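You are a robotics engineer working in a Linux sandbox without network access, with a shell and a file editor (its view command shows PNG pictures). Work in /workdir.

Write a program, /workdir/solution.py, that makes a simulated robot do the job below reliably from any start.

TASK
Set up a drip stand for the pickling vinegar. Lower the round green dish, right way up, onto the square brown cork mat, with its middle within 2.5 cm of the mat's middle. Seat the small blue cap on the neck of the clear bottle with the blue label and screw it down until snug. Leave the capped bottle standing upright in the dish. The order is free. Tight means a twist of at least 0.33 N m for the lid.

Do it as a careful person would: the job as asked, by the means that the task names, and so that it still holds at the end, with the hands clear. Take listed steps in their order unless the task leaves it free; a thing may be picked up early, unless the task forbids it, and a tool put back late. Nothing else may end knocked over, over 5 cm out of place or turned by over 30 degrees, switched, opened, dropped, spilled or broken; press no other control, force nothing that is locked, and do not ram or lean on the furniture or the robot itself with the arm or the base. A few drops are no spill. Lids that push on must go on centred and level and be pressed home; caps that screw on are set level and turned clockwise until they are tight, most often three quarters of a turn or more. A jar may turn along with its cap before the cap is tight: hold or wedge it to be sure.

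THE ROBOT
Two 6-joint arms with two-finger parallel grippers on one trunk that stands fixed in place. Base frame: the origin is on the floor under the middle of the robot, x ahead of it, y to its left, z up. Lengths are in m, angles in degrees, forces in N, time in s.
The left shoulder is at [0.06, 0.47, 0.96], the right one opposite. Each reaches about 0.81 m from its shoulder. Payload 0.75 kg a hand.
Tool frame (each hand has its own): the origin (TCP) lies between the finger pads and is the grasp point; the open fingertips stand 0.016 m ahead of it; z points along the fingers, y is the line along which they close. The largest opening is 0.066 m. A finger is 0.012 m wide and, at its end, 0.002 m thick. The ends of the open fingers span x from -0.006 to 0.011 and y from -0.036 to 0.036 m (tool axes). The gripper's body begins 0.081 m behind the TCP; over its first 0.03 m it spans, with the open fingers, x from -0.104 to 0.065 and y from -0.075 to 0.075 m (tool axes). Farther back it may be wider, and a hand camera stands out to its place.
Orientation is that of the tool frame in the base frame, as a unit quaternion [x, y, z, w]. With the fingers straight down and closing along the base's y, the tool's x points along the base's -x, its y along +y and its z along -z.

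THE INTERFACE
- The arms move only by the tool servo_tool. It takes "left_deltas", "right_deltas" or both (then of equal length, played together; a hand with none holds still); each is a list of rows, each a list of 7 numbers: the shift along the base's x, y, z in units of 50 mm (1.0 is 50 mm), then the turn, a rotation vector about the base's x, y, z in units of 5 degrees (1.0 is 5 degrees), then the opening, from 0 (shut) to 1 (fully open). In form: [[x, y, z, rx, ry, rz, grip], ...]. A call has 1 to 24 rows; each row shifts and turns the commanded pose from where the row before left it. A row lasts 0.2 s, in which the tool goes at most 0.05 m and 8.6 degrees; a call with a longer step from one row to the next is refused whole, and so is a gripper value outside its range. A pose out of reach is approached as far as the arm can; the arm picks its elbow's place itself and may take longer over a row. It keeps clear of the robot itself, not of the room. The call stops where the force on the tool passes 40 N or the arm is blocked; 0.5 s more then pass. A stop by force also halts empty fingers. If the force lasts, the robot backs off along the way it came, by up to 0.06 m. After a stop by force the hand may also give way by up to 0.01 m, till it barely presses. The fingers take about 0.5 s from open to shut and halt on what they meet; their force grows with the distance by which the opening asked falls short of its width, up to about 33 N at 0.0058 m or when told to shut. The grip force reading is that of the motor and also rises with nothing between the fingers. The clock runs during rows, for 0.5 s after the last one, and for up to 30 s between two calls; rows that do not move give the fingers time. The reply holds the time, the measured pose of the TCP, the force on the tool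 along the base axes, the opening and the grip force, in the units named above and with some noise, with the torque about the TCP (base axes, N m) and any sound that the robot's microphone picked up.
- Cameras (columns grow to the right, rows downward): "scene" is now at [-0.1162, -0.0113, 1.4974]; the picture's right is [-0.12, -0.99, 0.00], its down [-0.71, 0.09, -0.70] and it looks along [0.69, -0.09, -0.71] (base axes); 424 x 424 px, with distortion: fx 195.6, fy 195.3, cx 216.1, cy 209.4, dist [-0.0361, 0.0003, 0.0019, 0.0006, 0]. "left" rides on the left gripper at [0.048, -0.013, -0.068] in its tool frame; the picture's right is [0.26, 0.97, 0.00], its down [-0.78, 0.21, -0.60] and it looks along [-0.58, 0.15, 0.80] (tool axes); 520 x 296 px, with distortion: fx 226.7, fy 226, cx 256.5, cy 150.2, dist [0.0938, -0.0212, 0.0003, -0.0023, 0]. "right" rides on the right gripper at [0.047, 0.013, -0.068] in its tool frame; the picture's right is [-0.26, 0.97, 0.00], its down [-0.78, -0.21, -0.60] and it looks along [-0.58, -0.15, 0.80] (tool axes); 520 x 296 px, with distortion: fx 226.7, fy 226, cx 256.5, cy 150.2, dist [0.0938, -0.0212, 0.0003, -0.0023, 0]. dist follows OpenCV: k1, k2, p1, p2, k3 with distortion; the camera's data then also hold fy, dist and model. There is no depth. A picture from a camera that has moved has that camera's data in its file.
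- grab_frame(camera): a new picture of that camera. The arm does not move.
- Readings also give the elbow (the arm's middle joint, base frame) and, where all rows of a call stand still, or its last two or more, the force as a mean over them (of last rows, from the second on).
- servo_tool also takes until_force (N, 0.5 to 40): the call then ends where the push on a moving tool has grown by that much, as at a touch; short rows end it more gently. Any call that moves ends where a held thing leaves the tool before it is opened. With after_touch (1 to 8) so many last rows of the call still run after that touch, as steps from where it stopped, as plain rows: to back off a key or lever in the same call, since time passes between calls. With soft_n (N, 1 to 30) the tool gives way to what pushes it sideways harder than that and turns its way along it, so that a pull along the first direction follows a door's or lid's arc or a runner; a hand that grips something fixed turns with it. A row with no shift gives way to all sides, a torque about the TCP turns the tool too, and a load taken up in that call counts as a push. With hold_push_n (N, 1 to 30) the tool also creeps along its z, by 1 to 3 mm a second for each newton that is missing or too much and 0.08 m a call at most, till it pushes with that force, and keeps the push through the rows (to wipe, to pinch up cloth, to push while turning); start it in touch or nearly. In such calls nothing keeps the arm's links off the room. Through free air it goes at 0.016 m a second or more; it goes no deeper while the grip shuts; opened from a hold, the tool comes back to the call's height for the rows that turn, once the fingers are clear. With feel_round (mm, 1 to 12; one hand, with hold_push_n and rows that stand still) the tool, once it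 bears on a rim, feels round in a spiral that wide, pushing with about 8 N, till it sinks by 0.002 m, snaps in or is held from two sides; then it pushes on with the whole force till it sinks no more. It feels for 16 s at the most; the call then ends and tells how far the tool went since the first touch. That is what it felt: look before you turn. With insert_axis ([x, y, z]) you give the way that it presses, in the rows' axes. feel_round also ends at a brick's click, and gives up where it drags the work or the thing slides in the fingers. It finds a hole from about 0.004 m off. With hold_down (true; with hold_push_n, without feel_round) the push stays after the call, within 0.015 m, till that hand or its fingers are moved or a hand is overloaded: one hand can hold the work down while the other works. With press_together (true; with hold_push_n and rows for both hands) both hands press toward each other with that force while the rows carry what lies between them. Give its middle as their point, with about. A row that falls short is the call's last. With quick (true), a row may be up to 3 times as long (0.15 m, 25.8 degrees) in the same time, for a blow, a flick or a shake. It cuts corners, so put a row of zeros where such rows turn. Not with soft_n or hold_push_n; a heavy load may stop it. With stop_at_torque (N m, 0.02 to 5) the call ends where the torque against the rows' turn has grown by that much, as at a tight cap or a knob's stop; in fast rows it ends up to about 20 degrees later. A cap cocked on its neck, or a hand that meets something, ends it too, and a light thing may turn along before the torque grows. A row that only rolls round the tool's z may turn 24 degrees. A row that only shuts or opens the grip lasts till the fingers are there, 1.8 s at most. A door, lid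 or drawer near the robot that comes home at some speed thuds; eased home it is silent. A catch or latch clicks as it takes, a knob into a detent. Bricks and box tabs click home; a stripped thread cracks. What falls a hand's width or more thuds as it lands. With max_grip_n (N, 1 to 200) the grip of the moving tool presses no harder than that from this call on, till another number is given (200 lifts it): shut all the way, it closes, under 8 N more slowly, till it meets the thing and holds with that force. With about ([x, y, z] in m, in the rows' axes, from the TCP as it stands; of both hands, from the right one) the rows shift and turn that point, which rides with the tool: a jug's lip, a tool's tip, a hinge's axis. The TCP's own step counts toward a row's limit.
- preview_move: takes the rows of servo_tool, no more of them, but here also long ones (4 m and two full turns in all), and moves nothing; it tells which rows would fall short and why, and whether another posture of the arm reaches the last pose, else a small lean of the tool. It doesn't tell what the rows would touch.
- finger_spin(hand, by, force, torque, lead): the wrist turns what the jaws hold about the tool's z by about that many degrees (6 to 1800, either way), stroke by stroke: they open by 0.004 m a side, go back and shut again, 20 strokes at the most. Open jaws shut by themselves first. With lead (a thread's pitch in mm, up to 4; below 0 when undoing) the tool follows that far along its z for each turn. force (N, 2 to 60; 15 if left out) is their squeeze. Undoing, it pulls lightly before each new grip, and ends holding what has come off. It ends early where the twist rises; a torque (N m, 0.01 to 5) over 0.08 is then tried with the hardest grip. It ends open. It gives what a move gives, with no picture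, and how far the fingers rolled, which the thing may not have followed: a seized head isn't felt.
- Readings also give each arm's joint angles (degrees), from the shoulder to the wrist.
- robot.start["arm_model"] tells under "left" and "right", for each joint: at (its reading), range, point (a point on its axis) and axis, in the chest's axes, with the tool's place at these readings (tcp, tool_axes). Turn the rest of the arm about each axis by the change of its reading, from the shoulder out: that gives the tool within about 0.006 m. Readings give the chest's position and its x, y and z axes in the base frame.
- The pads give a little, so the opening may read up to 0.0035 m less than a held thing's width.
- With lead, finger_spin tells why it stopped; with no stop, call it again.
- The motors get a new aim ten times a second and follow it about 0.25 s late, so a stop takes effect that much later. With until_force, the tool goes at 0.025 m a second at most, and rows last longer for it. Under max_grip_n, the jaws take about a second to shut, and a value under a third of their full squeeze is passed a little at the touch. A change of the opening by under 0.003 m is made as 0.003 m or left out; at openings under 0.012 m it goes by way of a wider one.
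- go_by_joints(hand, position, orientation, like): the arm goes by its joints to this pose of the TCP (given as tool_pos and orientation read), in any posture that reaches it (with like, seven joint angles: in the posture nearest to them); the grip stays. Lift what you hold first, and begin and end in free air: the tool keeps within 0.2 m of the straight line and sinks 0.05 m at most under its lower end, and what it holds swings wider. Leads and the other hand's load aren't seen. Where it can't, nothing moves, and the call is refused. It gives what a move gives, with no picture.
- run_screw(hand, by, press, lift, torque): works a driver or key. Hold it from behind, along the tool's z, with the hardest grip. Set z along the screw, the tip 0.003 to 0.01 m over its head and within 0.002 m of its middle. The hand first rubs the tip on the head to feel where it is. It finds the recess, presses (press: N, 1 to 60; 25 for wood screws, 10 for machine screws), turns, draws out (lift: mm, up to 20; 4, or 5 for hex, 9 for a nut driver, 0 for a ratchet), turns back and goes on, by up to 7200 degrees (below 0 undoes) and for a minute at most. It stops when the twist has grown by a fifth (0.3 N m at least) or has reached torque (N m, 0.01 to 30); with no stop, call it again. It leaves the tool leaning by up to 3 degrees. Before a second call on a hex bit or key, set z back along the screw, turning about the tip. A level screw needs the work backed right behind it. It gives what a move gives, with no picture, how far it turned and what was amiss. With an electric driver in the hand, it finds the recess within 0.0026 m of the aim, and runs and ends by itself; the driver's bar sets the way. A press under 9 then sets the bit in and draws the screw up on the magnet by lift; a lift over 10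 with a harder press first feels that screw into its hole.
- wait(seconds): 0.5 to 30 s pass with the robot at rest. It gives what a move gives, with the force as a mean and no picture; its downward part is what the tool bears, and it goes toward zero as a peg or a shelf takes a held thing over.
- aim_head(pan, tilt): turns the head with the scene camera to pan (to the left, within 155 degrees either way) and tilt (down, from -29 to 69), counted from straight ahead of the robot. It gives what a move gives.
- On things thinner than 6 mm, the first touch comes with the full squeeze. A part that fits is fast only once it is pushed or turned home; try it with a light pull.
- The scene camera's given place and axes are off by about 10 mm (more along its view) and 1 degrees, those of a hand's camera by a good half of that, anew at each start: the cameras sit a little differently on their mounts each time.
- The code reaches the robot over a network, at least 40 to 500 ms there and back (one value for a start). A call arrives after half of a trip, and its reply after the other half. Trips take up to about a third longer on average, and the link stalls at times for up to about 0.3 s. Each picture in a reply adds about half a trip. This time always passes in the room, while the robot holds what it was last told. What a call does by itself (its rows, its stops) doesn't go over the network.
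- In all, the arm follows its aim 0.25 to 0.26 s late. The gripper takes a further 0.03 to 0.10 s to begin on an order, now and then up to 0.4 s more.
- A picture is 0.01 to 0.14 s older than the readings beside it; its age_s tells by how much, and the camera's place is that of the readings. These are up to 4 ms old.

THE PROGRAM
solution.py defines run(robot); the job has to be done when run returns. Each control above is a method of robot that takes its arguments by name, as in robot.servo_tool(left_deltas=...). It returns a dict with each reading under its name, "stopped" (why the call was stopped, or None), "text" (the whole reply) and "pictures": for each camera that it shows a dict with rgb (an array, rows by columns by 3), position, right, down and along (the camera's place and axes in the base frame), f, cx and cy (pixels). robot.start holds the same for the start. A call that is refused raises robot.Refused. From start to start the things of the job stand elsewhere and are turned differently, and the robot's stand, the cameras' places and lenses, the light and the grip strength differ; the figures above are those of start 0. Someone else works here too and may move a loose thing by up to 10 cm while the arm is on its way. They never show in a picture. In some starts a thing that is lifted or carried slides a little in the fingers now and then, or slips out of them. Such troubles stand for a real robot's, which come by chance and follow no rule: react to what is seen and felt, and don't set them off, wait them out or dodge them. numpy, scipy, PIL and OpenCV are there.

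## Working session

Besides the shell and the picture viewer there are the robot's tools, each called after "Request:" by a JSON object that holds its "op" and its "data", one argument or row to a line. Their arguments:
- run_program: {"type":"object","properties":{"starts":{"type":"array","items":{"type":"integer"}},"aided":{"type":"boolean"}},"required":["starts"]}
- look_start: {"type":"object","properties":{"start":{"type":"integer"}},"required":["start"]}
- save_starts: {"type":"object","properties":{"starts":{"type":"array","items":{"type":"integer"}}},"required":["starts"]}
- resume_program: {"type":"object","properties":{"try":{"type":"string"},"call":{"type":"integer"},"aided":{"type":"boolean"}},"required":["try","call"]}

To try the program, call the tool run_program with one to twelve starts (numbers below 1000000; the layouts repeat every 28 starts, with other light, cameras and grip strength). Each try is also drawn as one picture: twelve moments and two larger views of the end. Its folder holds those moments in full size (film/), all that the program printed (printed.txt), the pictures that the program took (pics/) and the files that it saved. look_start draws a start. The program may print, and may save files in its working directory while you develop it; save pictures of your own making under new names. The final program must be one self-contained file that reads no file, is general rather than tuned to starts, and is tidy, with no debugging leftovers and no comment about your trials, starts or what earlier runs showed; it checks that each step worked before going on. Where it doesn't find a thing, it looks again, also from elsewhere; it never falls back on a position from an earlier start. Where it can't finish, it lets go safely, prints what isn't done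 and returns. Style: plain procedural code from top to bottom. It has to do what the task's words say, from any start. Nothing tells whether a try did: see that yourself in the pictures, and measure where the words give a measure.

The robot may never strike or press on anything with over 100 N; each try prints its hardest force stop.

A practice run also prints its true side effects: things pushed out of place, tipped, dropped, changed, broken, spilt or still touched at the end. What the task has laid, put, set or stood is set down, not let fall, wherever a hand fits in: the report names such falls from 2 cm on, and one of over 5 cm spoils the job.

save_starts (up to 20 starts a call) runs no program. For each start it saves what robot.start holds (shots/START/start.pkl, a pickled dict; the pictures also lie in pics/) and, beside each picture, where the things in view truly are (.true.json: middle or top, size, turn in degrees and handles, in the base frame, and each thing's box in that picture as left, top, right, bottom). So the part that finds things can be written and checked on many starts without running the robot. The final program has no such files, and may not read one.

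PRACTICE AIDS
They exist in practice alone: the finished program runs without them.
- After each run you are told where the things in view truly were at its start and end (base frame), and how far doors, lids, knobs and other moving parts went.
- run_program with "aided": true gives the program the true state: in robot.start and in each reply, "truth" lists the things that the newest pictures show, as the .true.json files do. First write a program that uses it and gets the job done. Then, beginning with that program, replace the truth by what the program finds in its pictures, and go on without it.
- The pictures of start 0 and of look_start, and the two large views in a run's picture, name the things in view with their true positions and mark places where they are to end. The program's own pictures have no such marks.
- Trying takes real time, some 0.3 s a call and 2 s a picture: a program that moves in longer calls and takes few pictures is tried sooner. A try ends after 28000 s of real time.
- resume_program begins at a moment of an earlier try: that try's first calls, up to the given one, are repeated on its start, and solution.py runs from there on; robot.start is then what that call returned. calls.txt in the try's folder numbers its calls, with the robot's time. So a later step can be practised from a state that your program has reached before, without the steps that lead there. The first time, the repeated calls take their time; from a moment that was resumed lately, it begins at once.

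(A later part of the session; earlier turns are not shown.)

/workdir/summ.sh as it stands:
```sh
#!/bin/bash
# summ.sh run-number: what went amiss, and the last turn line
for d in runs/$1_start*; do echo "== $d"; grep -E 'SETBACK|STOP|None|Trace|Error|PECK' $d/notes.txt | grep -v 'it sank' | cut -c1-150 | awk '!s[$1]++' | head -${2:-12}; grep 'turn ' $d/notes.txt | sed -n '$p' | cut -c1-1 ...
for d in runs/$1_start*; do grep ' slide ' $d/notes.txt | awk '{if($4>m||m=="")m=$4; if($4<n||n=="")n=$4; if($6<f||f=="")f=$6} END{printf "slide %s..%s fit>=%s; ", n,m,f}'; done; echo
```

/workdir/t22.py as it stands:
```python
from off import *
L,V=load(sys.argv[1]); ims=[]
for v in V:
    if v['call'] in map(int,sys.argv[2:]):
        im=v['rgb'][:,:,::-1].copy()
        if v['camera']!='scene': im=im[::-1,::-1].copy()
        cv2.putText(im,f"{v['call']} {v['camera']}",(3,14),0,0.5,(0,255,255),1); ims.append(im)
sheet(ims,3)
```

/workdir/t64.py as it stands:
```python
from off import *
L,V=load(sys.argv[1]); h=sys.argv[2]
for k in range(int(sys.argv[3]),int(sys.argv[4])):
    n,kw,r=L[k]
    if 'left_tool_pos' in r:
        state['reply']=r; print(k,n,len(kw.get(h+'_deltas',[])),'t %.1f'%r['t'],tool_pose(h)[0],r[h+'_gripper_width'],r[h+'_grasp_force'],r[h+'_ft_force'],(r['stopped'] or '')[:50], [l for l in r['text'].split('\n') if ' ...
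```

Request:
{"op": "run_program", "data": {
  "starts": [136,137,114,115,116,117,118,119,120,121,124,128]
}}

```text
start 136: the program ran to its end; ended at 486 s after 374 calls; force stops 0; side effects: none; picture: runs/031_start136/film.png
truly, at the start (base frame, m): nut dish middle [0.441, -0.243, 0.93], turned -93.0 degrees; cork trivet middle [0.35, 0.009, 0.913], turned 5.0 degrees; condiment bottle middle [0.448, 0.268, 1.026], turned -55.0 degrees; nut dish top [0.441, -0.243, 0.914], turned -93.0 degrees; apple ring middle [0.31, -0.58, 0.913], turned -90.0 degrees; apple ring middle [0.385, -0.58, 0.913], turned -90.0 degrees; popping corn cup middle [0.34, 0.65, 0.94], turned -90.0 degrees; apple ring middle [0.46, -0.58, 0.913], turned -90.0 degrees; lid middle [0.37, 0.27, 0.919], turned -90.0 degrees; lid middle [0.63, -0.456, 0.999], turned -90.0 degrees; popper switch middle [0.463, 0.73, 0.954], turned to 0.0 degrees (shut 0.0, open 60.0); popper hood middle [0.548, 0.769, 1.169], turned to -0.0 degrees (shut 0.0, open 100.0); screw-top jelly jar middle [0.63, -0.456, 0.956], turned -90.0 degrees; hot air popcorn popper middle [0.549, 0.73, 1.02], turned -90.0 degrees; pint canning jar middle [0.6, -0.226, 0.971], turned -90.0 degrees; jar cabinet right drawer middle [0.462, 0.424, 0.755], slid to 0.0 (shut 0.0, open 0.368)
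truly, at the end (base frame, m): nut dish middle [0.348, 0.01, 0.936], turned -66.0 degrees; cork trivet middle [0.351, 0.01, 0.913], turned 5.0 degrees; condiment bottle middle [0.347, 0.006, 1.036], turned -86.0 degrees; apple ring middle [0.31, -0.58, 0.913], turned -90.0 degrees; popping corn cup middle [0.34, 0.65, 0.94], turned -90.0 degrees; apple ring middle [0.385, -0.58, 0.913], turned -90.0 degrees; apple ring middle [0.46, -0.58, 0.913], turned -90.0 degrees; popper hood middle [0.548, 0.769, 1.169], turned to -0.0 degrees (shut 0.0, open 100.0); lid middle [0.63, -0.456, 0.999], turned -90.0 degrees; popper switch middle [0.463, 0.73, 0.954], turned to 0.0 degrees (shut 0.0, open 60.0); screw-top jelly jar middle [0.63, -0.456, 0.956], turned -90.0 degrees; hot air popcorn popper middle [0.549, 0.73, 1.02], turned -90.0 degrees
truly, parts that move: popper switch turns from 0 (shut) to 60 (open) degrees: 0 at the start, 0 to 0 on the way, 0 at the end; popper hood turns from 0 (shut) to 100 (open) degrees: -0 at the start, -0 to -0 on the way, -0 at the end; jar cabinet right drawer slides from 0 (shut) to 368 (open) mm: 0 at the start, 0 to 0 on the way, 0 at the end; window cabinet right drawer slides from 0 (shut) to 368 (open) mm: 0 at the start, 0 to 0 on the way, 0 at the end; blind slat turns from 0 (shut) to 72 (open) degrees: 0 at the start, 0 to 0 on the way, 0 at the end; blind slat turns from 0 (shut) to 72 (open) degrees: 0 at the start, 0 to 0 on the way, 0 at the end; blind slat turns from 0 (shut) to 72 (open) degrees: 0 at the start, 0 to 0 on the way, 0 at the end; blind slat turns from 0 (shut) to 72 (open) degrees: 0 at the start, 0 to 0 on the way, 0 at the end
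Setback: the bottle is no longer to be seen in the left hand.
While letting go: the bottle slipped out of the left hand.
Done: the capped bottle stands in the dish on the mat.

start 137: the program ran to its end; ended at 438 s after 315 calls; force stops 0; side effects: none; picture: runs/031_start137/film.png
truly, at the start (base frame, m): nut dish middle [0.328, -0.313, 0.93], turned -127.0 degrees; cork trivet middle [0.357, -0.02, 0.913], turned -90.0 degrees; condiment bottle middle [0.386, 0.147, 1.026], turned -68.0 degrees; nut dish top [0.328, -0.313, 0.914], turned -127.0 degrees; apple ring middle [0.31, -0.58, 0.913], turned -90.0 degrees; apple ring middle [0.385, -0.58, 0.913], turned -90.0 degrees; popping corn cup middle [0.34, 0.65, 0.94], turned -90.0 degrees; apple ring middle [0.46, -0.58, 0.913], turned -90.0 degrees; lid middle [0.37, 0.27, 0.919], turned -90.0 degrees; lid middle [0.587, -0.5, 0.999], turned -90.0 degrees; screw-top jelly jar middle [0.587, -0.5, 0.956], turned -90.0 degrees; pint canning jar middle [0.557, -0.27, 0.971], turned -90.0 degrees; hot air popcorn popper middle [0.549, 0.73, 1.02], turned -90.0 degrees; jar cabinet right drawer middle [0.462, 0.424, 0.755], slid to 0.0 (shut 0.0, open 0.368); window cabinet right drawer middle [0.463, -0.534, 0.756], slid to 0.0 (shut 0.0, open 0.368)
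truly, at the end (base frame, m): nut dish middle [0.361, -0.026, 0.936], turned -105.0 degrees; cork trivet middle [0.357, -0.021, 0.913], turned -90.0 degrees; condiment bottle middle [0.373, -0.032, 1.036], turned -96.0 degrees; nut dish top [0.361, -0.026, 0.92], turned -105.0 degrees; apple ring middle [0.31, -0.58, 0.913], turned -90.0 degrees; apple ring middle [0.385, -0.58, 0.913], turned -90.0 degrees; popping corn cup middle [0.34, 0.65, 0.94], turned -90.0 degrees; lid middle [0.587, -0.5, 0.999], turned -90.0 degrees; apple ring middle [0.46, -0.58, 0.913], turned -90.0 degrees; screw-top jelly jar middle [0.587, -0.5, 0.956], turned -90.0 degrees; pint canning jar middle [0.557, -0.27, 0.971], turned -90.0 degrees; hot air popcorn popper middle [0.549, 0.73, 1.02], turned -90.0 degrees; lid middle [0.373, -0.032, 1.147], turned 42.0 degrees
truly, parts that move: jar cabinet right drawer slides from 0 (shut) to 368 (open) mm: 0 at the start, 0 to 0 on the way, 0 at the end; window cabinet right drawer slides from 0 (shut) to 368 (open) mm: 0 at the start, 0 to 0 on the way, 0 at the end; popper switch turns from 0 (shut) to 60 (open) degrees: 0 at the start, 0 to 0 on the way, 0 at the end; popper hood turns from 0 (shut) to 100 (open) degrees: -0 at the start, -0 to -0 on the way, -0 at the end; blind slat turns from 0 (shut) to 72 (open) degrees: 0 at the start, 0 to 0 on the way, 0 at the end; blind slat turns from 0 (shut) to 72 (open) degrees: 0 at the start, 0 to 0 on the way, 0 at the end; blind slat turns from 0 (shut) to 72 (open) degrees: 0 at the start, 0 to 0 on the way, 0 at the end; blind slat turns from 0 (shut) to 72 (open) degrees: 0 at the start, 0 to 0 on the way, 0 at the end
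Done: the capped bottle stands in the dish on the mat.

start 114: the program ran to its end; ended at 492 s after 317 calls; force stops 0; side effects: none; picture: runs/031_start114/film.png
truly, at the start (base frame, m): nut dish middle [0.525, -0.243, 0.93], turned -109.0 degrees; cork trivet middle [0.435, 0.045, 0.913], turned -158.0 degrees; condiment bottle middle [0.534, 0.215, 1.026], turned 89.0 degrees; nut dish top [0.525, -0.243, 0.914], turned -109.0 degrees; apple ring middle [0.36, -0.58, 0.913], turned -90.0 degrees; apple ring middle [0.435, -0.58, 0.913], turned -90.0 degrees; popping corn cup middle [0.39, 0.65, 0.94], turned -90.0 degrees; lid middle [0.42, 0.27, 0.919], turned -90.0 degrees; apple ring middle [0.51, -0.58, 0.913], turned -90.0 degrees; popper switch middle [0.513, 0.73, 0.954], turned to 0.0 degrees (shut 0.0, open 60.0); popper hood middle [0.598, 0.769, 1.169], turned to -0.0 degrees (shut 0.0, open 100.0); hot air popcorn popper middle [0.599, 0.73, 1.02], turned -90.0 degrees
truly, at the end (base frame, m): nut dish middle [0.425, 0.047, 0.936], turned -74.0 degrees; cork trivet middle [0.435, 0.045, 0.913], turned -158.0 degrees; condiment bottle middle [0.42, 0.047, 1.036], turned 71.0 degrees; apple ring middle [0.36, -0.58, 0.913], turned -90.0 degrees; popping corn cup middle [0.39, 0.65, 0.94], turned -90.0 degrees; apple ring middle [0.435, -0.58, 0.913], turned -90.0 degrees; apple ring middle [0.51, -0.58, 0.913], turned -90.0 degrees; popper hood middle [0.598, 0.769, 1.169], turned to -0.0 degrees (shut 0.0, open 100.0); popper switch middle [0.513, 0.73, 0.954], turned to 0.0 degrees (shut 0.0, open 60.0)
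truly, parts that move: popper switch turns from 0 (shut) to 60 (open) degrees: 0 at the start, 0 to 0 on the way, 0 at the end; popper hood turns from 0 (shut) to 100 (open) degrees: -0 at the start, -0 to -0 on the way, -0 at the end; jar cabinet right drawer slides from 0 (shut) to 368 (open) mm: 0 at the start, 0 to 0 on the way, 0 at the end; window cabinet right drawer slides from 0 (shut) to 368 (open) mm: 0 at the start, 0 to 0 on the way, 0 at the end; window cabinet left drawer slides from 0 (shut) to 368 (open) mm: 0 at the start, 0 to 0 on the way, 0 at the end; blind slat turns from 0 (shut) to 72 (open) degrees: 0 at the start, 0 to 0 on the way, 0 at the end; blind slat turns from 0 (shut) to 72 (open) degrees: 0 at the start, 0 to 0 on the way, 0 at the end
Done: the capped bottle stands in the dish on the mat.

start 115: the program ran to its end; ended at 484 s after 319 calls; force stops 0; side effects: none; picture: runs/031_start115/film.png
truly, at the start (base frame, m): nut dish middle [0.373, -0.295, 0.93], turned -74.0 degrees; cork trivet middle [0.403, 0.007, 0.913], turned -87.0 degrees; condiment bottle middle [0.441, 0.186, 1.026], turned -110.0 degrees; nut dish top [0.373, -0.295, 0.914], turned -74.0 degrees; apple ring middle [0.36, -0.53, 0.913], turned -90.0 degrees; apple ring middle [0.435, -0.53, 0.913], turned -90.0 degrees; lid middle [0.42, 0.32, 0.919], turned -90.0 degrees; apple ring middle [0.51, -0.53, 0.913], turned -90.0 degrees; popping corn cup middle [0.39, 0.7, 0.94], turned -90.0 degrees; lid middle [0.637, -0.45, 0.999], turned -90.0 degrees; screw-top jelly jar middle [0.637, -0.45, 0.956], turned -90.0 degrees; pint canning jar middle [0.607, -0.22, 0.971], turned -90.0 degrees
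truly, at the end (base frame, m): nut dish middle [0.403, 0.009, 0.936], turned -50.0 degrees; cork trivet middle [0.403, 0.007, 0.913], turned -87.0 degrees; condiment bottle middle [0.405, 0.002, 1.036], turned -142.0 degrees; nut dish top [0.403, 0.009, 0.92], turned -50.0 degrees; apple ring middle [0.36, -0.53, 0.913], turned -90.0 degrees; apple ring middle [0.435, -0.53, 0.913], turned -90.0 degrees; popping corn cup middle [0.39, 0.7, 0.94], turned -90.0 degrees; apple ring middle [0.51, -0.53, 0.913], turned -90.0 degrees; lid middle [0.637, -0.45, 0.999], turned -90.0 degrees; screw-top jelly jar middle [0.637, -0.45, 0.956], turned -90.0 degrees
truly, parts that move: jar cabinet right drawer slides from 0 (shut) to 368 (open) mm: 0 at the start, 0 to 0 on the way, 0 at the end; window cabinet right drawer slides from 0 (shut) to 368 (open) mm: 0 at the start, 0 to 0 on the way, 0 at the end; dehydrator top tray slides from 0 (shut) to 190 (open) mm: 0 at the start, 0 to 0 on the way, 0 at the end; popper switch turns from 0 (shut) to 60 (open) degrees: 0 at the start, 0 to 0 on the way, 0 at the end; window cabinet left drawer slides from 0 (shut) to 368 (open) mm: 0 at the start, 0 to 0 on the way, 0 at the end
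Done: the capped bottle stands in the dish on the mat.

start 116: the program ran to its end; ended at 456 s after 408 calls; force stops 0; side effects: none; picture: runs/031_start116/film.png
truly, at the start (base frame, m): nut dish middle [0.358, -0.371, 0.93], turned -114.0 degrees; cork trivet middle [0.438, -0.051, 0.913], turned -84.0 degrees; condiment bottle middle [0.374, 0.13, 1.026], turned 22.0 degrees; nut dish top [0.358, -0.371, 0.914], turned -114.0 degrees; popping corn cup middle [0.34, 0.6, 0.94], turned -90.0 degrees; apple ring middle [0.31, -0.63, 0.913], turned -90.0 degrees; apple ring middle [0.385, -0.63, 0.913], turned -90.0 degrees; apple ring middle [0.46, -0.63, 0.913], turned -90.0 degrees; popper switch middle [0.463, 0.68, 0.954], turned to 0.0 degrees (shut 0.0, open 60.0); lid middle [0.37, 0.22, 0.919], turned -90.0 degrees; hot air popcorn popper middle [0.549, 0.68, 1.02], turned -90.0 degrees; lid middle [0.666, -0.55, 0.999], turned -90.0 degrees; pint canning jar middle [0.636, -0.32, 0.971], turned -90.0 degrees; screw-top jelly jar middle [0.666, -0.55, 0.956], turned -90.0 degrees; jar cabinet right drawer middle [0.462, 0.374, 0.755], slid to 0.0 (shut 0.0, open 0.368); window cabinet right drawer middle [0.463, -0.584, 0.756], slid to 0.0 (shut 0.0, open 0.368)
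truly, at the end (base frame, m): nut dish middle [0.432, -0.049, 0.936], turned -79.0 degrees; cork trivet middle [0.438, -0.051, 0.913], turned -84.0 degrees; condiment bottle middle [0.431, -0.052, 1.036], turned 15.0 degrees; nut dish top [0.432, -0.049, 0.92], turned -79.0 degrees; popping corn cup middle [0.34, 0.6, 0.94], turned -90.0 degrees; apple ring middle [0.31, -0.63, 0.913], turned -90.0 degrees; apple ring middle [0.385, -0.63, 0.913], turned -90.0 degrees; popper switch middle [0.463, 0.68, 0.954], turned to 0.0 degrees (shut 0.0, open 60.0); apple ring middle [0.46, -0.63, 0.913], turned -90.0 degrees; hot air popcorn popper middle [0.549, 0.68, 1.02], turned -90.0 degrees; lid middle [0.666, -0.55, 0.999], turned -90.0 degrees; lid middle [0.431, -0.052, 1.147], turned 128.0 degrees
truly, parts that move: popper switch turns from 0 (shut) to 60 (open) degrees: 0 at the start, 0 to 0 on the way, 0 at the end; jar cabinet right drawer slides from 0 (shut) to 368 (open) mm: 0 at the start, 0 to 0 on the way, 0 at the end; window cabinet right drawer slides from 0 (shut) to 368 (open) mm: 0 at the start, 0 to 0 on the way, 0 at the end; popper hood turns from 0 (shut) to 100 (open) degrees: -0 at the start, -0 to -0 on the way, -0 at the end; blind slat turns from 0 (shut) to 72 (open) degrees: 0 at the start, 0 to 0 on the way, 0 at the end; blind slat turns from 0 (shut) to 72 (open) degrees: 0 at the start, 0 to 0 on the way, 0 at the end; blind slat turns from 0 (shut) to 72 (open) degrees: 0 at the start, 0 to 0 on the way, 0 at the end; blind slat turns from 0 (shut) to 72 (open) degrees: 0 at the start, 0 to 0 on the way, 0 at the end
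Done: the capped bottle stands in the dish on the mat.

start 117: the program ran to its end; ended at 579 s after 438 calls; force stops 0; side effects: none; picture: runs/031_start117/film.png
truly, at the start (base frame, m): nut dish middle [0.368, -0.274, 0.93], turned 82.0 degrees; cork trivet middle [0.329, -0.07, 0.913], turned -90.0 degrees; condiment bottle middle [0.391, 0.142, 1.026], turned -158.0 degrees; nut dish top [0.368, -0.274, 0.914], turned 82.0 degrees; popping corn cup middle [0.34, 0.6, 0.94], turned -90.0 degrees; apple ring middle [0.31, -0.63, 0.913], turned -90.0 degrees; apple ring middle [0.385, -0.63, 0.913], turned -90.0 degrees; lid middle [0.559, -0.55, 0.999], turned -90.0 degrees; apple ring middle [0.46, -0.63, 0.913], turned -90.0 degrees; popper switch middle [0.463, 0.68, 0.954], turned to 0.0 degrees (shut 0.0, open 60.0); pint canning jar middle [0.529, -0.32, 0.971], turned -90.0 degrees; screw-top jelly jar middle [0.559, -0.55, 0.956], turned -90.0 degrees; lid middle [0.37, 0.22, 0.919], turned -90.0 degrees; popper hood middle [0.548, 0.719, 1.169], turned to -0.0 degrees (shut 0.0, open 100.0); hot air popcorn popper middle [0.549, 0.68, 1.02], turned -90.0 degrees; syrup pitcher middle [0.679, -0.573, 0.96], turned -90.0 degrees
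truly, at the end (base frame, m): nut dish middle [0.315, -0.069, 0.936], turned 112.0 degrees; cork trivet middle [0.329, -0.07, 0.913], turned -90.0 degrees; condiment bottle middle [0.309, -0.07, 1.036], turned -179.0 degrees; popping corn cup middle [0.34, 0.6, 0.94], turned -90.0 degrees; lid middle [0.559, -0.55, 0.999], turned -90.0 degrees; apple ring middle [0.31, -0.63, 0.913], turned -90.0 degrees; popper hood middle [0.548, 0.719, 1.169], turned to -0.0 degrees (shut 0.0, open 100.0); apple ring middle [0.385, -0.63, 0.913], turned -90.0 degrees; pint canning jar middle [0.529, -0.32, 0.971], turned -90.0 degrees; popper switch middle [0.463, 0.68, 0.954], turned to 0.0 degrees (shut 0.0, open 60.0); apple ring middle [0.46, -0.63, 0.913], turned -90.0 degrees; screw-top jelly jar middle [0.559, -0.55, 0.956], turned -90.0 degrees; hot air popcorn popper middle [0.549, 0.68, 1.02], turned -90.0 degrees; lid middle [0.309, -0.07, 1.147], turned 131.0 degrees
truly, parts that move: popper switch turns from 0 (shut) to 60 (open) degrees: 0 at the start, 0 to 0 on the way, 0 at the end; popper hood turns from 0 (shut) to 100 (open) degrees: -0 at the start, -0 to -0 on the way, -0 at the end; blind slat turns from 0 (shut) to 72 (open) degrees: 0 at the start, 0 to 0 on the way, 0 at the end; blind slat turns from 0 (shut) to 72 (open) degrees: 0 at the start, 0 to 0 on the way, 0 at the end; blind slat turns from 0 (shut) to 72 (open) degrees: 0 at the start, 0 to 0 on the way, 0 at the end; blind slat turns from 0 (shut) to 72 (open) degrees: 0 at the start, 0 to 0 on the way, 0 at the end; blind slat turns from 0 (shut) to 72 (open) degrees: 0 at the start, 0 to 0 on the way, 0 at the end; jar cabinet right drawer slides from 0 (shut) to 368 (open) mm: 0 at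 the start, 0 to 0 on the way, 0 at the end
Setback: the bottle is not where it was.
Setback: the bottle is not where it was.
Setback: the bottle is not where it was.
Setback: the bottle is not where it was.
Setback: the bottle is not where it was.
Setback: the bottle is not where it was.
Not done: the bottle does not stand in the dish on the mat.

start 118: the program ran to its end; ended at 623 s after 446 calls; force stops 0; side effects: none; picture: runs/031_start118/film.png
truly, at the start (base frame, m): nut dish middle [0.447, -0.317, 0.93], turned 39.0 degrees; cork trivet middle [0.406, -0.061, 0.913], turned 82.0 degrees; condiment bottle middle [0.372, 0.109, 1.026], turned 14.0 degrees; nut dish top [0.447, -0.317, 0.914], turned 39.0 degrees; popping corn cup middle [0.39, 0.6, 0.94], turned -90.0 degrees; apple ring middle [0.36, -0.63, 0.913], turned -90.0 degrees; apple ring middle [0.435, -0.63, 0.913], turned -90.0 degrees; apple ring middle [0.51, -0.63, 0.913], turned -90.0 degrees; lid middle [0.42, 0.22, 0.919], turned -90.0 degrees; lid middle [0.641, -0.55, 0.999], turned -90.0 degrees; popper hood middle [0.598, 0.719, 1.169], turned to -0.0 degrees (shut 0.0, open 100.0); pint canning jar middle [0.611, -0.32, 0.971], turned -90.0 degrees; hot air popcorn popper middle [0.599, 0.68, 1.02], turned -90.0 degrees; screw-top jelly jar middle [0.641, -0.55, 0.956], turned -90.0 degrees
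truly, at the end (base frame, m): nut dish middle [0.401, -0.059, 0.936], turned 69.0 degrees; cork trivet middle [0.406, -0.061, 0.913], turned 82.0 degrees; condiment bottle middle [0.397, -0.057, 1.036], turned 4.0 degrees; popping corn cup middle [0.39, 0.6, 0.94], turned -90.0 degrees; apple ring middle [0.36, -0.63, 0.913], turned -90.0 degrees; apple ring middle [0.435, -0.63, 0.913], turned -90.0 degrees; popper hood middle [0.598, 0.719, 1.169], turned to -0.0 degrees (shut 0.0, open 100.0); popper switch middle [0.513, 0.68, 0.954], turned to 0.0 degrees (shut 0.0, open 60.0); apple ring middle [0.51, -0.63, 0.913], turned -90.0 degrees; lid middle [0.641, -0.55, 0.999], turned -90.0 degrees; pint canning jar middle [0.611, -0.32, 0.971], turned -90.0 degrees; lid middle [0.397, -0.057, 1.147], turned 109.0 degrees; hot air popcorn popper middle [0.599, 0.68, 1.02], turned -90.0 degrees; screw-top jelly jar middle [0.641, -0.55, 0.956], turned -90.0 degrees
truly, parts that move: popper hood turns from 0 (shut) to 100 (open) degrees: -0 at the start, -0 to -0 on the way, -0 at the end; jar cabinet right drawer slides from 0 (shut) to 368 (open) mm: 0 at the start, 0 to 0 on the way, 0 at the end; window cabinet right drawer slides from 0 (shut) to 368 (open) mm: 0 at the start, 0 to 0 on the way, 0 at the end; popper switch turns from 0 (shut) to 60 (open) degrees: 0 at the start, 0 to 0 on the way, 0 at the end; window cabinet left drawer slides from 0 (shut) to 368 (open) mm: 0 at the start, 0 to 0 on the way, 0 at the end
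Setback: the bottle is not where it was.
Setback: the bottle is not where it was.
Setback: the bottle is not where it was.
Setback: the bottle is not where it was.
Setback: the bottle is not where it was.
Setback: the bottle is not where it was.
Not done: the bottle does not stand in the dish on the mat.

start 119: the program ran to its end; ended at 404 s after 225 calls; force stops 0; side effects: none; picture: runs/031_start119/film.png
truly, at the start (base frame, m): nut dish middle [0.45, -0.229, 0.93], turned -17.0 degrees; cork trivet middle [0.385, -0.013, 0.913], turned -123.0 degrees; condiment bottle middle [0.302, 0.172, 1.026], turned 3.0 degrees; nut dish top [0.45, -0.229, 0.914], turned -17.0 degrees; apple ring middle [0.31, -0.53, 0.913], turned -90.0 degrees; apple ring middle [0.385, -0.53, 0.913], turned -90.0 degrees; lid middle [0.37, 0.32, 0.919], turned -90.0 degrees; apple ring middle [0.46, -0.53, 0.913], turned -90.0 degrees; popping corn cup middle [0.34, 0.7, 0.94], turned -90.0 degrees; lid middle [0.63, -0.51, 0.999], turned -90.0 degrees; screw-top jelly jar middle [0.63, -0.51, 0.956], turned -90.0 degrees; popper switch middle [0.463, 0.78, 0.954], turned to 0.0 degrees (shut 0.0, open 60.0); pint canning jar middle [0.6, -0.28, 0.971], turned -90.0 degrees; dehydrator top tray middle [0.597, -0.76, 1.077], slid to 0.0 (shut 0.0, open 0.19); popper hood middle [0.548, 0.819, 1.169], turned to -0.0 degrees (shut 0.0, open 100.0); jar cabinet right drawer middle [0.462, 0.474, 0.755], slid to 0.0 (shut 0.0, open 0.368)
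truly, at the end (base frame, m): nut dish middle [0.39, -0.017, 0.936], turned 0.0 degrees; cork trivet middle [0.386, -0.012, 0.913], turned -123.0 degrees; condiment bottle middle [0.386, -0.018, 1.036], turned -5.0 degrees; apple ring middle [0.31, -0.53, 0.913], turned -90.0 degrees; apple ring middle [0.385, -0.53, 0.913], turned -90.0 degrees; apple ring middle [0.46, -0.53, 0.913], turned -90.0 degrees; popping corn cup middle [0.34, 0.7, 0.94], turned -90.0 degrees; lid middle [0.63, -0.51, 0.999], turned -90.0 degrees; popper hood middle [0.548, 0.819, 1.169], turned to -0.0 degrees (shut 0.0, open 100.0); screw-top jelly jar middle [0.63, -0.51, 0.956], turned -90.0 degrees; popper switch middle [0.463, 0.78, 0.954], turned to 0.0 degrees (shut 0.0, open 60.0); dehydrator top tray middle [0.597, -0.76, 1.077], slid to 0.0 (shut 0.0, open 0.19); pint canning jar middle [0.6, -0.28, 0.971], turned -90.0 degrees
truly, parts that move: popper switch turns from 0 (shut) to 60 (open) degrees: 0 at the start, 0 to 0 on the way, 0 at the end; dehydrator top tray slides from 0 (shut) to 190 (open) mm: 0 at the start, 0 to 0 on the way, 0 at the end; popper hood turns from 0 (shut) to 100 (open) degrees: -0 at the start, -0 to -0 on the way, -0 at the end; jar cabinet right drawer slides from 0 (shut) to 368 (open) mm: 0 at the start, 0 to 0 on the way, 0 at the end; window cabinet right drawer slides from 0 (shut) to 368 (open) mm: 0 at the start, 0 to 0 on the way, 0 at the end; dehydrator middle tray slides from 0 (shut) to 190 (open) mm: 0 at the start, 0 to 0 on the way, 0 at the end; blind slat turns from 0 (shut) to 72 (open) degrees: 0 at the start, 0 to 0 on the way, 0 at the end; blind slat turns from 0 (shut) to 72 (open) degrees: 0 at the start, 0 to 0 on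 the way, 0 at the end
Done: the capped bottle stands in the dish on the mat.

start 120: the program ran to its end; ended at 404 s after 287 calls; force stops 0; side effects: none; picture: runs/031_start120/film.png
truly, at the start (base frame, m): nut dish middle [0.439, -0.198, 0.93], turned -24.0 degrees; cork trivet middle [0.436, 0.082, 0.913], turned -88.0 degrees; condiment bottle middle [0.524, 0.271, 1.026], turned 60.0 degrees; nut dish top [0.439, -0.198, 0.914], turned -24.0 degrees; apple ring middle [0.36, -0.53, 0.913], turned -90.0 degrees; apple ring middle [0.435, -0.53, 0.913], turned -90.0 degrees; lid middle [0.42, 0.32, 0.919], turned -90.0 degrees; apple ring middle [0.51, -0.53, 0.913], turned -90.0 degrees; popping corn cup middle [0.39, 0.7, 0.94], turned -90.0 degrees; lid middle [0.68, -0.405, 0.999], turned -90.0 degrees; screw-top jelly jar middle [0.68, -0.405, 0.956], turned -90.0 degrees
truly, at the end (base frame, m): nut dish middle [0.437, 0.087, 0.936], turned -8.0 degrees; cork trivet middle [0.436, 0.082, 0.913], turned -88.0 degrees; condiment bottle middle [0.439, 0.085, 1.036], turned 31.0 degrees; nut dish top [0.437, 0.087, 0.92], turned -8.0 degrees; apple ring middle [0.36, -0.53, 0.913], turned -90.0 degrees; apple ring middle [0.435, -0.53, 0.913], turned -90.0 degrees; popping corn cup middle [0.39, 0.7, 0.94], turned -90.0 degrees; apple ring middle [0.51, -0.53, 0.913], turned -90.0 degrees; lid middle [0.439, 0.085, 1.147], turned 82.0 degrees
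truly, parts that move: jar cabinet right drawer slides from 0 (shut) to 368 (open) mm: 0 at the start, 0 to 0 on the way, 0 at the end; window cabinet right drawer slides from 0 (shut) to 368 (open) mm: 0 at the start, 0 to 0 on the way, 0 at the end; dehydrator top tray slides from 0 (shut) to 190 (open) mm: 0 at the start, 0 to 0 on the way, 0 at the end; dehydrator middle tray slides from 0 (shut) to 190 (open) mm: 0 at the start, 0 to 0 on the way, 0 at the end; dehydrator bottom tray slides from 0 (shut) to 190 (open) mm: 0 at the start, 0 to 0 on the way, 0 at the end; popper hood turns from 0 (shut) to 100 (open) degrees: -0 at the start, -0 to -0 on the way, -0 at the end; popper switch turns from 0 (shut) to 60 (open) degrees: 0 at the start, 0 to 0 on the way, 0 at the end; window cabinet left drawer slides from 0 (shut) to 368 (open) mm: 0 at the start, 0 to 0 on the way, 0 at the end
Done: the capped bottle stands in the dish on the mat.

start 121: the program ran to its end; ended at 538 s after 405 calls; force stops 0; side effects: none; picture: runs/031_start121/film.png
truly, at the start (base frame, m): nut dish middle [0.376, -0.2, 0.93], turned -1.0 degrees; cork trivet middle [0.372, 0.06, 0.913], turned -93.0 degrees; condiment bottle middle [0.474, 0.296, 1.026], turned -112.0 degrees; nut dish top [0.376, -0.2, 0.914], turned -1.0 degrees; apple ring middle [0.31, -0.58, 0.913], turned -90.0 degrees; apple ring middle [0.385, -0.58, 0.913], turned -90.0 degrees; popping corn cup middle [0.34, 0.65, 0.94], turned -90.0 degrees; apple ring middle [0.46, -0.58, 0.913], turned -90.0 degrees; lid middle [0.37, 0.27, 0.919], turned -90.0 degrees; lid middle [0.63, -0.444, 0.999], turned -90.0 degrees; popper switch middle [0.463, 0.73, 0.954], turned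 to 0.0 degrees (shut 0.0, open 60.0); popper hood middle [0.548, 0.769, 1.169], turned to -0.0 degrees (shut 0.0, open 100.0); screw-top jelly jar middle [0.63, -0.444, 0.956], turned -90.0 degrees; hot air popcorn popper middle [0.549, 0.73, 1.02], turned -90.0 degrees; jar cabinet right drawer middle [0.462, 0.424, 0.755], slid to 0.0 (shut 0.0, open 0.368); window cabinet right drawer middle [0.463, -0.534, 0.756], slid to 0.0 (shut 0.0, open 0.368)
truly, at the end (base frame, m): nut dish middle [0.379, 0.055, 0.936], turned 6.0 degrees; cork trivet middle [0.373, 0.061, 0.913], turned -93.0 degrees; condiment bottle middle [0.374, 0.055, 1.036], turned -143.0 degrees; apple ring middle [0.31, -0.58, 0.913], turned -90.0 degrees; popping corn cup middle [0.34, 0.65, 0.94], turned -90.0 degrees; apple ring middle [0.385, -0.58, 0.913], turned -90.0 degrees; apple ring middle [0.46, -0.58, 0.913], turned -90.0 degrees; popper hood middle [0.548, 0.769, 1.169], turned to -0.0 degrees (shut 0.0, open 100.0); lid middle [0.63, -0.444, 0.999], turned -90.0 degrees; popper switch middle [0.463, 0.73, 0.954], turned to 0.0 degrees (shut 0.0, open 60.0); lid middle [0.374, 0.055, 1.148], turned 121.0 degrees; hot air popcorn popper middle [0.549, 0.73, 1.02], turned -90.0 degrees; screw-top jelly jar middle [0.63, -0.444, 0.956], turned -90.0 degrees
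truly, parts that move: popper switch turns from 0 (shut) to 60 (open) degrees: 0 at the start, 0 to 0 on the way, 0 at the end; popper hood turns from 0 (shut) to 100 (open) degrees: -0 at the start, -0 to -0 on the way, -0 at the end; jar cabinet right drawer slides from 0 (shut) to 368 (open) mm: 0 at the start, 0 to 0 on the way, 0 at the end; window cabinet right drawer slides from 0 (shut) to 368 (open) mm: 0 at the start, 0 to 0 on the way, 0 at the end; blind slat turns from 0 (shut) to 72 (open) degrees: 0 at the start, 0 to 0 on the way, 0 at the end; blind slat turns from 0 (shut) to 72 (open) degrees: 0 at the start, 0 to 0 on the way, 0 at the end; blind slat turns from 0 (shut) to 72 (open) degrees: 0 at the start, 0 to 0 on the way, 0 at the end; blind slat turns from 0 (shut) to 72 (open) degrees: 0 at the start, 0 to 0 on the way, 0 at the end
Done: the capped bottle stands in the dish on the mat.

start 124: the program ran to its end; ended at 350 s after 283 calls; force stops 0; side effects: none; picture: runs/031_start124/film.png
truly, at the start (base frame, m): nut dish middle [0.385, -0.245, 0.93], turned 155.0 degrees; cork trivet middle [0.426, -0.049, 0.913], turned 90.0 degrees; condiment bottle middle [0.382, 0.153, 1.026], turned 132.0 degrees; nut dish top [0.385, -0.245, 0.914], turned 155.0 degrees; apple ring middle [0.31, -0.53, 0.913], turned -90.0 degrees; apple ring middle [0.385, -0.53, 0.913], turned -90.0 degrees; lid middle [0.37, 0.32, 0.919], turned -90.0 degrees; apple ring middle [0.46, -0.53, 0.913], turned -90.0 degrees; popping corn cup middle [0.34, 0.7, 0.94], turned -90.0 degrees; lid middle [0.63, -0.485, 0.999], turned -90.0 degrees; screw-top jelly jar middle [0.63, -0.485, 0.956], turned -90.0 degrees; popper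 switch middle [0.463, 0.78, 0.954], turned to 0.0 degrees (shut 0.0, open 60.0); pint canning jar middle [0.6, -0.255, 0.971], turned -90.0 degrees; dehydrator top tray middle [0.597, -0.76, 1.077], slid to 0.0 (shut 0.0, open 0.19); jar cabinet right drawer middle [0.462, 0.474, 0.755], slid to 0.0 (shut 0.0, open 0.368); window cabinet right drawer middle [0.463, -0.484, 0.756], slid to 0.0 (shut 0.0, open 0.368)
truly, at the end (base frame, m): nut dish middle [0.421, -0.044, 0.936], turned 175.0 degrees; cork trivet middle [0.426, -0.049, 0.913], turned 90.0 degrees; condiment bottle middle [0.418, -0.044, 1.036], turned 116.0 degrees; apple ring middle [0.31, -0.53, 0.913], turned -90.0 degrees; apple ring middle [0.385, -0.53, 0.913], turned -90.0 degrees; apple ring middle [0.46, -0.53, 0.913], turned -90.0 degrees; popping corn cup middle [0.34, 0.7, 0.94], turned -90.0 degrees; lid middle [0.63, -0.485, 0.999], turned -90.0 degrees; screw-top jelly jar middle [0.63, -0.485, 0.956], turned -90.0 degrees; popper hood middle [0.548, 0.819, 1.169], turned to -0.0 degrees (shut 0.0, open 100.0); dehydrator top tray middle [0.597, -0.76, 1.077], slid to 0.0 (shut 0.0, open 0.19); popper switch middle [0.463, 0.78, 0.954], turned to 0.0 degrees (shut 0.0, open 60.0)
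truly, parts that move: popper switch turns from 0 (shut) to 60 (open) degrees: 0 at the start, 0 to 0 on the way, 0 at the end; dehydrator top tray slides from 0 (shut) to 190 (open) mm: 0 at the start, 0 to 0 on the way, 0 at the end; jar cabinet right drawer slides from 0 (shut) to 368 (open) mm: 0 at the start, 0 to 0 on the way, 0 at the end; window cabinet right drawer slides from 0 (shut) to 368 (open) mm: 0 at the start, 0 to 0 on the way, 0 at the end; dehydrator middle tray slides from 0 (shut) to 190 (open) mm: 0 at the start, 0 to 0 on the way, 0 at the end; blind slat turns from 0 (shut) to 72 (open) degrees: 0 at the start, 0 to 0 on the way, 0 at the end; blind slat turns from 0 (shut) to 72 (open) degrees: 0 at the start, 0 to 0 on the way, 0 at the end; blind slat turns from 0 (shut) to 72 (open) degrees: 0 at the start, 0 to 0 on the way, 0 at the end
Done: the capped bottle stands in the dish on the mat.

start 128: the program ran to its end; ended at 414 s after 289 calls; force stops 0; side effects: none; picture: runs/031_start128/film.png
truly, at the start (base frame, m): nut dish middle [0.426, -0.157, 0.93], turned -127.0 degrees; cork trivet middle [0.388, 0.03, 0.913], turned -90.0 degrees; condiment bottle middle [0.461, 0.188, 1.026], turned -107.0 degrees; nut dish top [0.426, -0.157, 0.914], turned -127.0 degrees; apple ring middle [0.36, -0.53, 0.913], turned -90.0 degrees; apple ring middle [0.435, -0.53, 0.913], turned -90.0 degrees; lid middle [0.42, 0.32, 0.919], turned -90.0 degrees; apple ring middle [0.51, -0.53, 0.913], turned -90.0 degrees; popping corn cup middle [0.39, 0.7, 0.94], turned -90.0 degrees; lid middle [0.618, -0.45, 0.999], turned -90.0 degrees; screw-top jelly jar middle [0.618, -0.45, 0.956], turned -90.0 degrees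; popper switch middle [0.513, 0.78, 0.954], turned to 0.0 degrees (shut 0.0, open 60.0); pint canning jar middle [0.588, -0.22, 0.971], turned -90.0 degrees
truly, at the end (base frame, m): nut dish middle [0.384, 0.033, 0.936], turned -105.0 degrees; cork trivet middle [0.388, 0.03, 0.913], turned -90.0 degrees; condiment bottle middle [0.382, 0.034, 1.036], turned -144.0 degrees; apple ring middle [0.36, -0.53, 0.913], turned -90.0 degrees; apple ring middle [0.435, -0.53, 0.913], turned -90.0 degrees; popping corn cup middle [0.39, 0.7, 0.94], turned -90.0 degrees; apple ring middle [0.51, -0.53, 0.913], turned -90.0 degrees; lid middle [0.618, -0.45, 0.999], turned -90.0 degrees; screw-top jelly jar middle [0.618, -0.45, 0.956], turned -90.0 degrees
truly, parts that move: popper switch turns from 0 (shut) to 60 (open) degrees: 0 at the start, 0 to 0 on the way, 0 at the end; jar cabinet right drawer slides from 0 (shut) to 368 (open) mm: 0 at the start, 0 to 0 on the way, 0 at the end; window cabinet right drawer slides from 0 (shut) to 368 (open) mm: 0 at the start, 0 to 0 on the way, 0 at the end; window cabinet left drawer slides from 0 (shut) to 368 (open) mm: 0 at the start, 0 to 0 on the way, 0 at the end
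Done: the capped bottle stands in the dish on the mat.
```

```bash
cd /workdir; ./summ.sh 031 7 2>&1 | grep -v "out of reach" | cut -c1-130; for s in 117 118; do grep -E "see (capped|head)" runs/031_start$s/notes.txt | sed -n '7,13p' | cut -c1-100; done
```

```text
== runs/031_start114
[181] PECK r 0.387 off [0. 0.] at [-0.8 -0.2] sank 12.2 [11.9, -13.8, 14.8]
[208] turn 278.0 tw 0.69 rise 0.50 z 1.1478 0.03 0.0442
== runs/031_start115
[137] PECK r 0.381 off [0. 0.] at [-0.4  0.9] sank 0.1 [13.1, -10.5, 15.0]
[162] PECK r 0.380 off [-0.6 -0.3] at [-1.7 -0.7] sank 11.4 [12.7, -11.0, 13.7]
[200] turn 306.0 tw 0.61 rise 0.46 z 1.1494 0.03 0.0409
== runs/031_start116
[169] PECK r 0.380 off [0. 0.] at [-0.7 -0.2] sank -0.5 [12.2, -13.9, 15.3]
[186] PECK r 0.380 off [-0.6 -0.3] at [-1.2 -0.5] sank -0.9 [11.4, -14.0, 16.4]
[203] PECK r 0.381 off [0.3 0.9] at [-0.2  0.9] sank -1.3 [12.1, -13.1, 17.2]
[221] PECK r 0.381 off [ 0.5 -1.1] at [ 0.3 -1.2] sank -1.4 [12.7, -13.2, 15.9]
[238] PECK r 0.379 off [-1.3  0.6] at [-2.1  0.6] sank -1.5 [11.7, -13.2, 16.1]
[262] PECK r 0.381 off [1.5 0.5] at [ 1.  -0.5] sank 9.8 [11.4, -15.8, 15.8]
[292] turn 296.0 tw 0.70 rise 0.51 z 1.1507 0.0303 0.0477
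== runs/031_start117
[180] PECK r 0.379 off [0. 0.] at [-0.5 -0.3] sank 12.1 [12.6, -13.8, 14.1]
[324] !! SETBACK in take_bottle the bottle is not where it was
[345] !! SETBACK in take_bottle the bottle is not where it was
[366] !! SETBACK in take_bottle the bottle is not where it was
[387] !! SETBACK in take_bottle the bottle is not where it was
[404] see capped bottle scene None fit 0.33
[408] !! SETBACK in take_bottle the bottle is not where it was
[203] turn 264.0 tw 0.61 rise 0.47 z 1.1479 0.0304 0.047
== runs/031_start118
[185] PECK r 0.382 off [0. 0.] at [-0.6 -0.3] sank 11.7 [15.6, -15.5, 16.9]
[332] !! SETBACK in take_bottle the bottle is not where it was
[353] !! SETBACK in take_bottle the bottle is not where it was
[374] !! SETBACK in take_bottle the bottle is not where it was
[395] !! SETBACK in take_bottle the bottle is not where it was
[416] !! SETBACK in take_bottle the bottle is not where it was
[437] !! SETBACK in take_bottle the bottle is not where it was
[212] turn 284.0 tw 0.66 rise 0.49 z 1.1480 0.0299 0.0455
== runs/031_start119
[95] PECK r 0.381 off [0. 0.] at [-0.5  0.4] sank 7.6 [4.1, -4.1, 0.5]
[119] turn 274.0 tw 0.66 rise 0.51 z 1.1537 0.0304 0.0456
== runs/031_start120
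[144] PECK r 0.380 off [0. 0.] at [-0.9 -0.5] sank 11.1 [14.2, -12.0, 15.8]
[171] turn 272.0 tw 0.56 rise 0.48 z 1.1493 0.0299 0.0462
== runs/031_start121
[180] PECK r 0.379 off [0. 0.] at [-0.6 -0.2] sank -1.0 [12.4, -11.6, 15.8]
[197] PECK r 0.378 off [-0.6 -0.3] at [-0.7 -0.4] sank -0.9 [5.0, -5.6, 2.6]
[214] PECK r 0.378 off [0.3 0.9] at [-0.2  0.8] sank -1.1 [11.6, -11.1, 15.4]
[231] PECK r 0.379 off [ 0.5 -1.1] at [-0.4 -1.3] sank -1.0 [12.9, -12.5, 15.2]
[249] PECK r 0.377 off [-1.3  0.6] at [-1.4  0.6] sank -0.7 [12.4, -11.3, 14.3]
[273] PECK r 0.380 off [1.5 0.5] at [ 1.2 -0.2] sank 10.3 [11.4, -13.9, 14.7]
[298] turn 276.0 tw 0.58 rise 0.50 z 1.1499 0.0298 0.0452
== runs/031_start124
[142] PECK r 0.381 off [0. 0.] at [-1.1 -0.9] sank 11.2 [11.2, -13.1, 16.9]
[279] see capped bottle scene None fit 0.31
[171] turn 274.0 tw 0.61 rise 0.51 z 1.1494 0.0301 0.0434
== runs/031_start128
[140] PECK r 0.383 off [0. 0.] at [-0.9 -0.2] sank 11.1 [15.5, -14.0, 16.9]
[181] turn 304.0 tw 0.64 rise 0.49 z 1.1495 0.0299 0.0411
== runs/031_start136
[95] !! SETBACK in carry_bottle the bottle is no longer to be seen in the left hand
[103]    STOP stopped in row 3 (left hand): the held thing left the tool; the commanded pose is now the measured one stopped in ro
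[237] PECK r 0.380 off [0. 0.] at [-0.5 -0.6] sank 11.8 [13.4, -14.8, 16.0]
[264] turn 266.0 tw 0.59 rise 0.48 z 1.1499 0.0298 0.0474
== runs/031_start137
[134] PECK r 0.387 off [0. 0.] at [-0.4  0. ] sank -1.2 [11.7, -15.8, 16.9]
[162] PECK r 0.386 off [-0.6 -0.3] at [-0.6 -0.5] sank 10.3 [12.3, -16.8, 16.5]
[311] see capped bottle scene None fit 0.29
[198] turn 298.0 tw 0.63 rise 0.48 z 1.1504 0.0299 0.0443
slide 0.0..0.2 fit>=0.44; slide 0.0..0.4 fit>=0.34; slide 0.0..1.8 fit>=0.41; slide 0.0..1.8 fit>=0.46; slide 0.0..1.1 fit>=0.48; 
[315] see capped bottle scene [ 0.346 -0.072  0.92 ] fit 0.35
[317] see capped bottle scene [ 0.346 -0.072  0.92 ] fit 0.35
[320] see capped bottle scene [ 0.3467 -0.0717  0.92  ] fit 0.34
[324] see head left [ 0.3057 -0.071   0.92  ] fit 0.44
[336] see capped bottle scene [ 0.346 -0.072  0.92 ] fit 0.35
[338] see capped bottle scene [ 0.346  -0.0717  0.92  ] fit 0.35
[341] see capped bottle scene [ 0.346 -0.072  0.92 ] fit 0.34
[323] see capped bottle scene [ 0.4287 -0.069   0.92  ] fit 0.37
[325] see capped bottle scene [ 0.4287 -0.069   0.92  ] fit 0.36
[328] see capped bottle scene [ 0.429  -0.0687  0.92  ] fit 0.36
[332] see head left [ 0.393  -0.0553  0.92  ] fit 0.49
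[344] see capped bottle scene [ 0.4283 -0.0687  0.92  ] fit 0.36
[346] see capped bottle scene [ 0.4287 -0.069   0.92  ] fit 0.37
[349] see capped bottle scene [ 0.43   -0.0687  0.92  ] fit 0.35
```

```bash
cd /workdir && for t in "open bottle" "capped bottle" cap dish mat; do echo "$t scene:"; cat runs/02[0-9]_*/notes.txt runs/031_*/notes.txt | grep "see $t scene" | sed 's/.*fit \([0-9.-]*\).*/\1/' | awk '{printf "%.2f\n", int($1*20)/20}' | sort | uniq -c | awk '{printf "%s:%s ", $2,$1} END{print ""}'; done; echo; for d in runs/02[89]_* runs/031_*; do echo -n "$(basename $d) "; grep "see capped bottle" $d/notes.txt | tail -1 | cut -c1-80; done; cat runs/02[0-9]_*/notes.txt | grep "see open bottle scene" | grep -E "fit 0\.[23]" | cut -c1-110 | head
```

```text
open bottle scene:
0.00:2 0.05:3 0.10:1 0.20:6 0.25:2 0.30:3 0.35:13 0.40:17 0.45:30 0.50:21 0.55:36 0.60:46 0.65:23 0.70:21 0.75:4 0.80:1 
capped bottle scene:
0.25:1 0.30:15 0.35:33 0.40:6 0.45:2 0.50:5 0.55:2 0.60:12 0.65:18 0.70:39 0.75:40 0.80:25 0.85:16 
cap scene:
0.15:1 0.45:5 0.50:13 0.55:17 0.60:10 
dish scene:
0.40:36 0.45:35 0.50:33 0.55:46 0.60:43 0.65:38 0.70:5 
mat scene:
0.35:3 0.40:6 0.45:25 0.50:38 0.55:72 0.60:56 0.65:35 0.70:18 0.75:8 

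028_start15 [356] see capped bottle scene [ 0.4313 -0.0613  0.92  ] fit 0.36 err [10.3 -0.3]
028_start20 [339] see capped bottle scene [ 0.336  -0.1087  0.92  ] fit 0.46 err [ 0.  -4.7]
028_start22 [341] see capped bottle scene [0.4033 0.0203 0.92  ] fit 0.51 err [-4.7  1.3] ti
028_start23 [364] see capped bottle scene [0.4193 0.0473 0.92  ] fit 0.63 err [-2.7  3.3] ti
029_start108 [375] see capped bottle right [0.351  0.0053 0.92  ] fit 0.58
029_start109 [523] see capped bottle right [ 0.3737 -0.025   0.92  ] fit 0.72
029_start110 [339] see capped bottle scene [ 0.4267 -0.058   0.92  ] fit 0.44
029_start111 [293] see capped bottle scene [ 0.3883 -0.0907  0.92  ] fit 0.56
029_start112 [395] see capped bottle scene [ 0.4333 -0.003   0.92  ] fit 0.56
029_start113 [289] see capped bottle scene [ 0.358 -0.003  0.92 ] fit 0.41
031_start114 [317] see capped bottle scene [0.4193 0.0453 0.92  ] fit 0.54
031_start115 [319] see capped bottle scene [0.4027 0.0087 0.92  ] fit 0.35
031_start116 [408] see capped bottle scene [ 0.4353 -0.0553  0.92  ] fit 0.65
031_start117 [425] see capped bottle scene [ 0.3453 -0.0717  0.92  ] fit 0.34
031_start118 [433] see capped bottle scene [ 0.43   -0.0687  0.92  ] fit 0.34
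031_start119 [225] see capped bottle scene [ 0.3833 -0.0173  0.92  ] fit 0.35
031_start120 [287] see capped bottle scene [0.4423 0.084  0.92  ] fit 0.61
031_start121 [405] see capped bottle scene [0.3717 0.057  0.92  ] fit 0.63
031_start124 [283] see capped bottle right [ 0.4173 -0.0403  0.92  ] fit 0.54
031_start128 [289] see capped bottle scene [0.3823 0.0363 0.92  ] fit 0.60
031_start136 [374] see capped bottle scene [0.3387 0.0017 0.92  ] fit 0.44
031_start137 [315] see capped bottle right [ 0.3783 -0.0287  0.92  ] fit 0.65
[138] see open bottle scene None fit 0.25 true [0.395, 0.224, 1.026]
[300] see open bottle scene None fit 0.21 true [0.396, 0.224, 1.026]
[128] see open bottle scene None fit 0.31 true [0.352, 0.212, 1.026]
[108] see open bottle scene [0.393  0.2223 0.91  ] fit 0.37 err [-5.  -1.7] tilt 0 foot 0.91
[129] see open bottle scene None fit 0.27 true [0.398, 0.224, 1.026]
[131] see open bottle scene None fit 0.22 true [0.398, 0.224, 1.026]
[76] see open bottle scene None fit 0.23 true [0.25, 0.135, 0.942]
[88] see open bottle scene None fit 0.22 true [0.25, 0.135, 0.942]
[146] see open bottle scene None fit 0.23 true [0.25, 0.135, 0.942]
[173] see open bottle scene None fit 0.22 true [0.25, 0.135, 0.942]
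```

```bash
cd /workdir && sed -n '/^\[8[0-9]\]/,/^\[13[0-9]\]/p' runs/031_start136/notes.txt | cut -c1-110 | head -24; python3 t64.py runs/031_start136 left 88 108; python3 t22.py runs/031_start136 91 93 95
```

```text
[87] see ring left [0.4467 0.265  0.91  ] fit 0.58
[87] > grasp left ring
[88]    width 0.0266 26.4
[88] > carry_bottle
[89]    slide ring 0.0 fit 0.65 rise 0
[91]    slide ring 0.0 fit 0.58 rise 1
[93]    slide ring 0.0 fit 0.64 rise 16
[95]    slide ring 0.0 fit 0.12 rise 34
[95] !! SETBACK in carry_bottle the bottle is no longer to be seen in the left hand
[95] !! SETBACK in put_cap_on the bottle is no longer to be seen in the left hand
[95] > let_go
[98] > set_down left
[103]    STOP stopped in row 3 (left hand): the held thing left the tool; the commanded pose is now the measur
[103] !! SETBACK in set_down the bottle slipped out of the left hand
[112] > put_cap_on
[114] see mat scene [0.3469 0.0056 0.91  ] fit 0.55
[115] see dish scene [ 0.4365 -0.2492  0.91  ] fit 0.50
[116] see open bottle scene [0.4447 0.2557 0.91  ] fit 0.61
[117] see cap scene [0.3104 0.3511 0.91  ] fit 0.59
[117] PLAN edge 0.242 W [0.336 0.216 0.91 ] 0.3751 0.7394
[117] > take_bottle left open bottle
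[119] see open bottle scene [0.4447 0.2557 0.91  ] fit 0.60
[122] see open bottle scene [0.4447 0.2557 0.91  ] fit 0.60
[126] see ring left [0.4427 0.257  0.91  ] fit 0.48
88 servo_tool 3 t 127.9 [0.4405 0.2681 1.1111] 0.0266 26.4 [5.3, -3.1, 0.3]  []
90 servo_tool 2 t 129.3 [0.4412 0.2673 1.112 ] 0.0266 25.8 [2.0, -1.0, -19.9]  []
92 servo_tool 2 t 130.6 [0.4419 0.2683 1.1274] 0.0266 26.0 [2.4, -1.9, -17.2]  []
94 servo_tool 3 t 132.2 [0.4148 0.2531 1.1449] 0.0282 0.1 [12.9, -8.0, 0.1]  []
96 servo_tool 1 t 133.4 [0.4139 0.2531 1.1454] 0.0253 25.7 [4.8, 1.3, 1.1]  []
97 servo_tool 2 t 134.5 [0.428  0.2612 1.1459] 0.0253 26.1 [-11.3, 4.1, -3.4]  []
98 servo_tool 1 t 135.4 [0.4406 0.2669 1.1466] 0.0253 26.0 [-11.6, 4.9, -2.8]  []
99 servo_tool 3 t 136.7 [0.4404 0.2696 1.146 ] 0.0253 25.9 [-0.1, -2.9, 11.4]  []
100 servo_tool 3 t 138.1 [0.4392 0.2679 1.1459] 0.0253 25.9 [1.0, -4.0, 16.2]  []
101 servo_tool 3 t 139.3 [0.4395 0.2692 1.1444] 0.0246 26.3 [1.6, -3.2, 17.5]  []
102 servo_tool 3 t 140.6 [0.4396 0.2699 1.1407] 0.0234 26.3 [-2.4, 0.8, 27.2]  []
103 servo_tool 3 t 142.5 [0.4447 0.2665 1.099 ] 0.0 20.2 [2.7, 0.9, -0.8] stopped in row 3 (left hand): the held thing left  []
104 servo_tool 3 t 144.2 [0.4448 0.2668 1.0992] 0.0496 0.0 [1.7, 0.0, -0.2]  []
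105 servo_tool 3 t 145.4 [0.4312 0.274  1.1326] 0.0496 0.0 [1.6, -0.8, -11.3]  []
106 servo_tool 3 t 146.7 [0.4155 0.2822 1.1762] 0.0499 0.1 [2.0, -1.3, -9.5]  []
107 servo_tool 1 t 147.6 [0.4095 0.2856 1.1891] 0.0499 0.0 [3.1, -0.2, -10.6]  []
```

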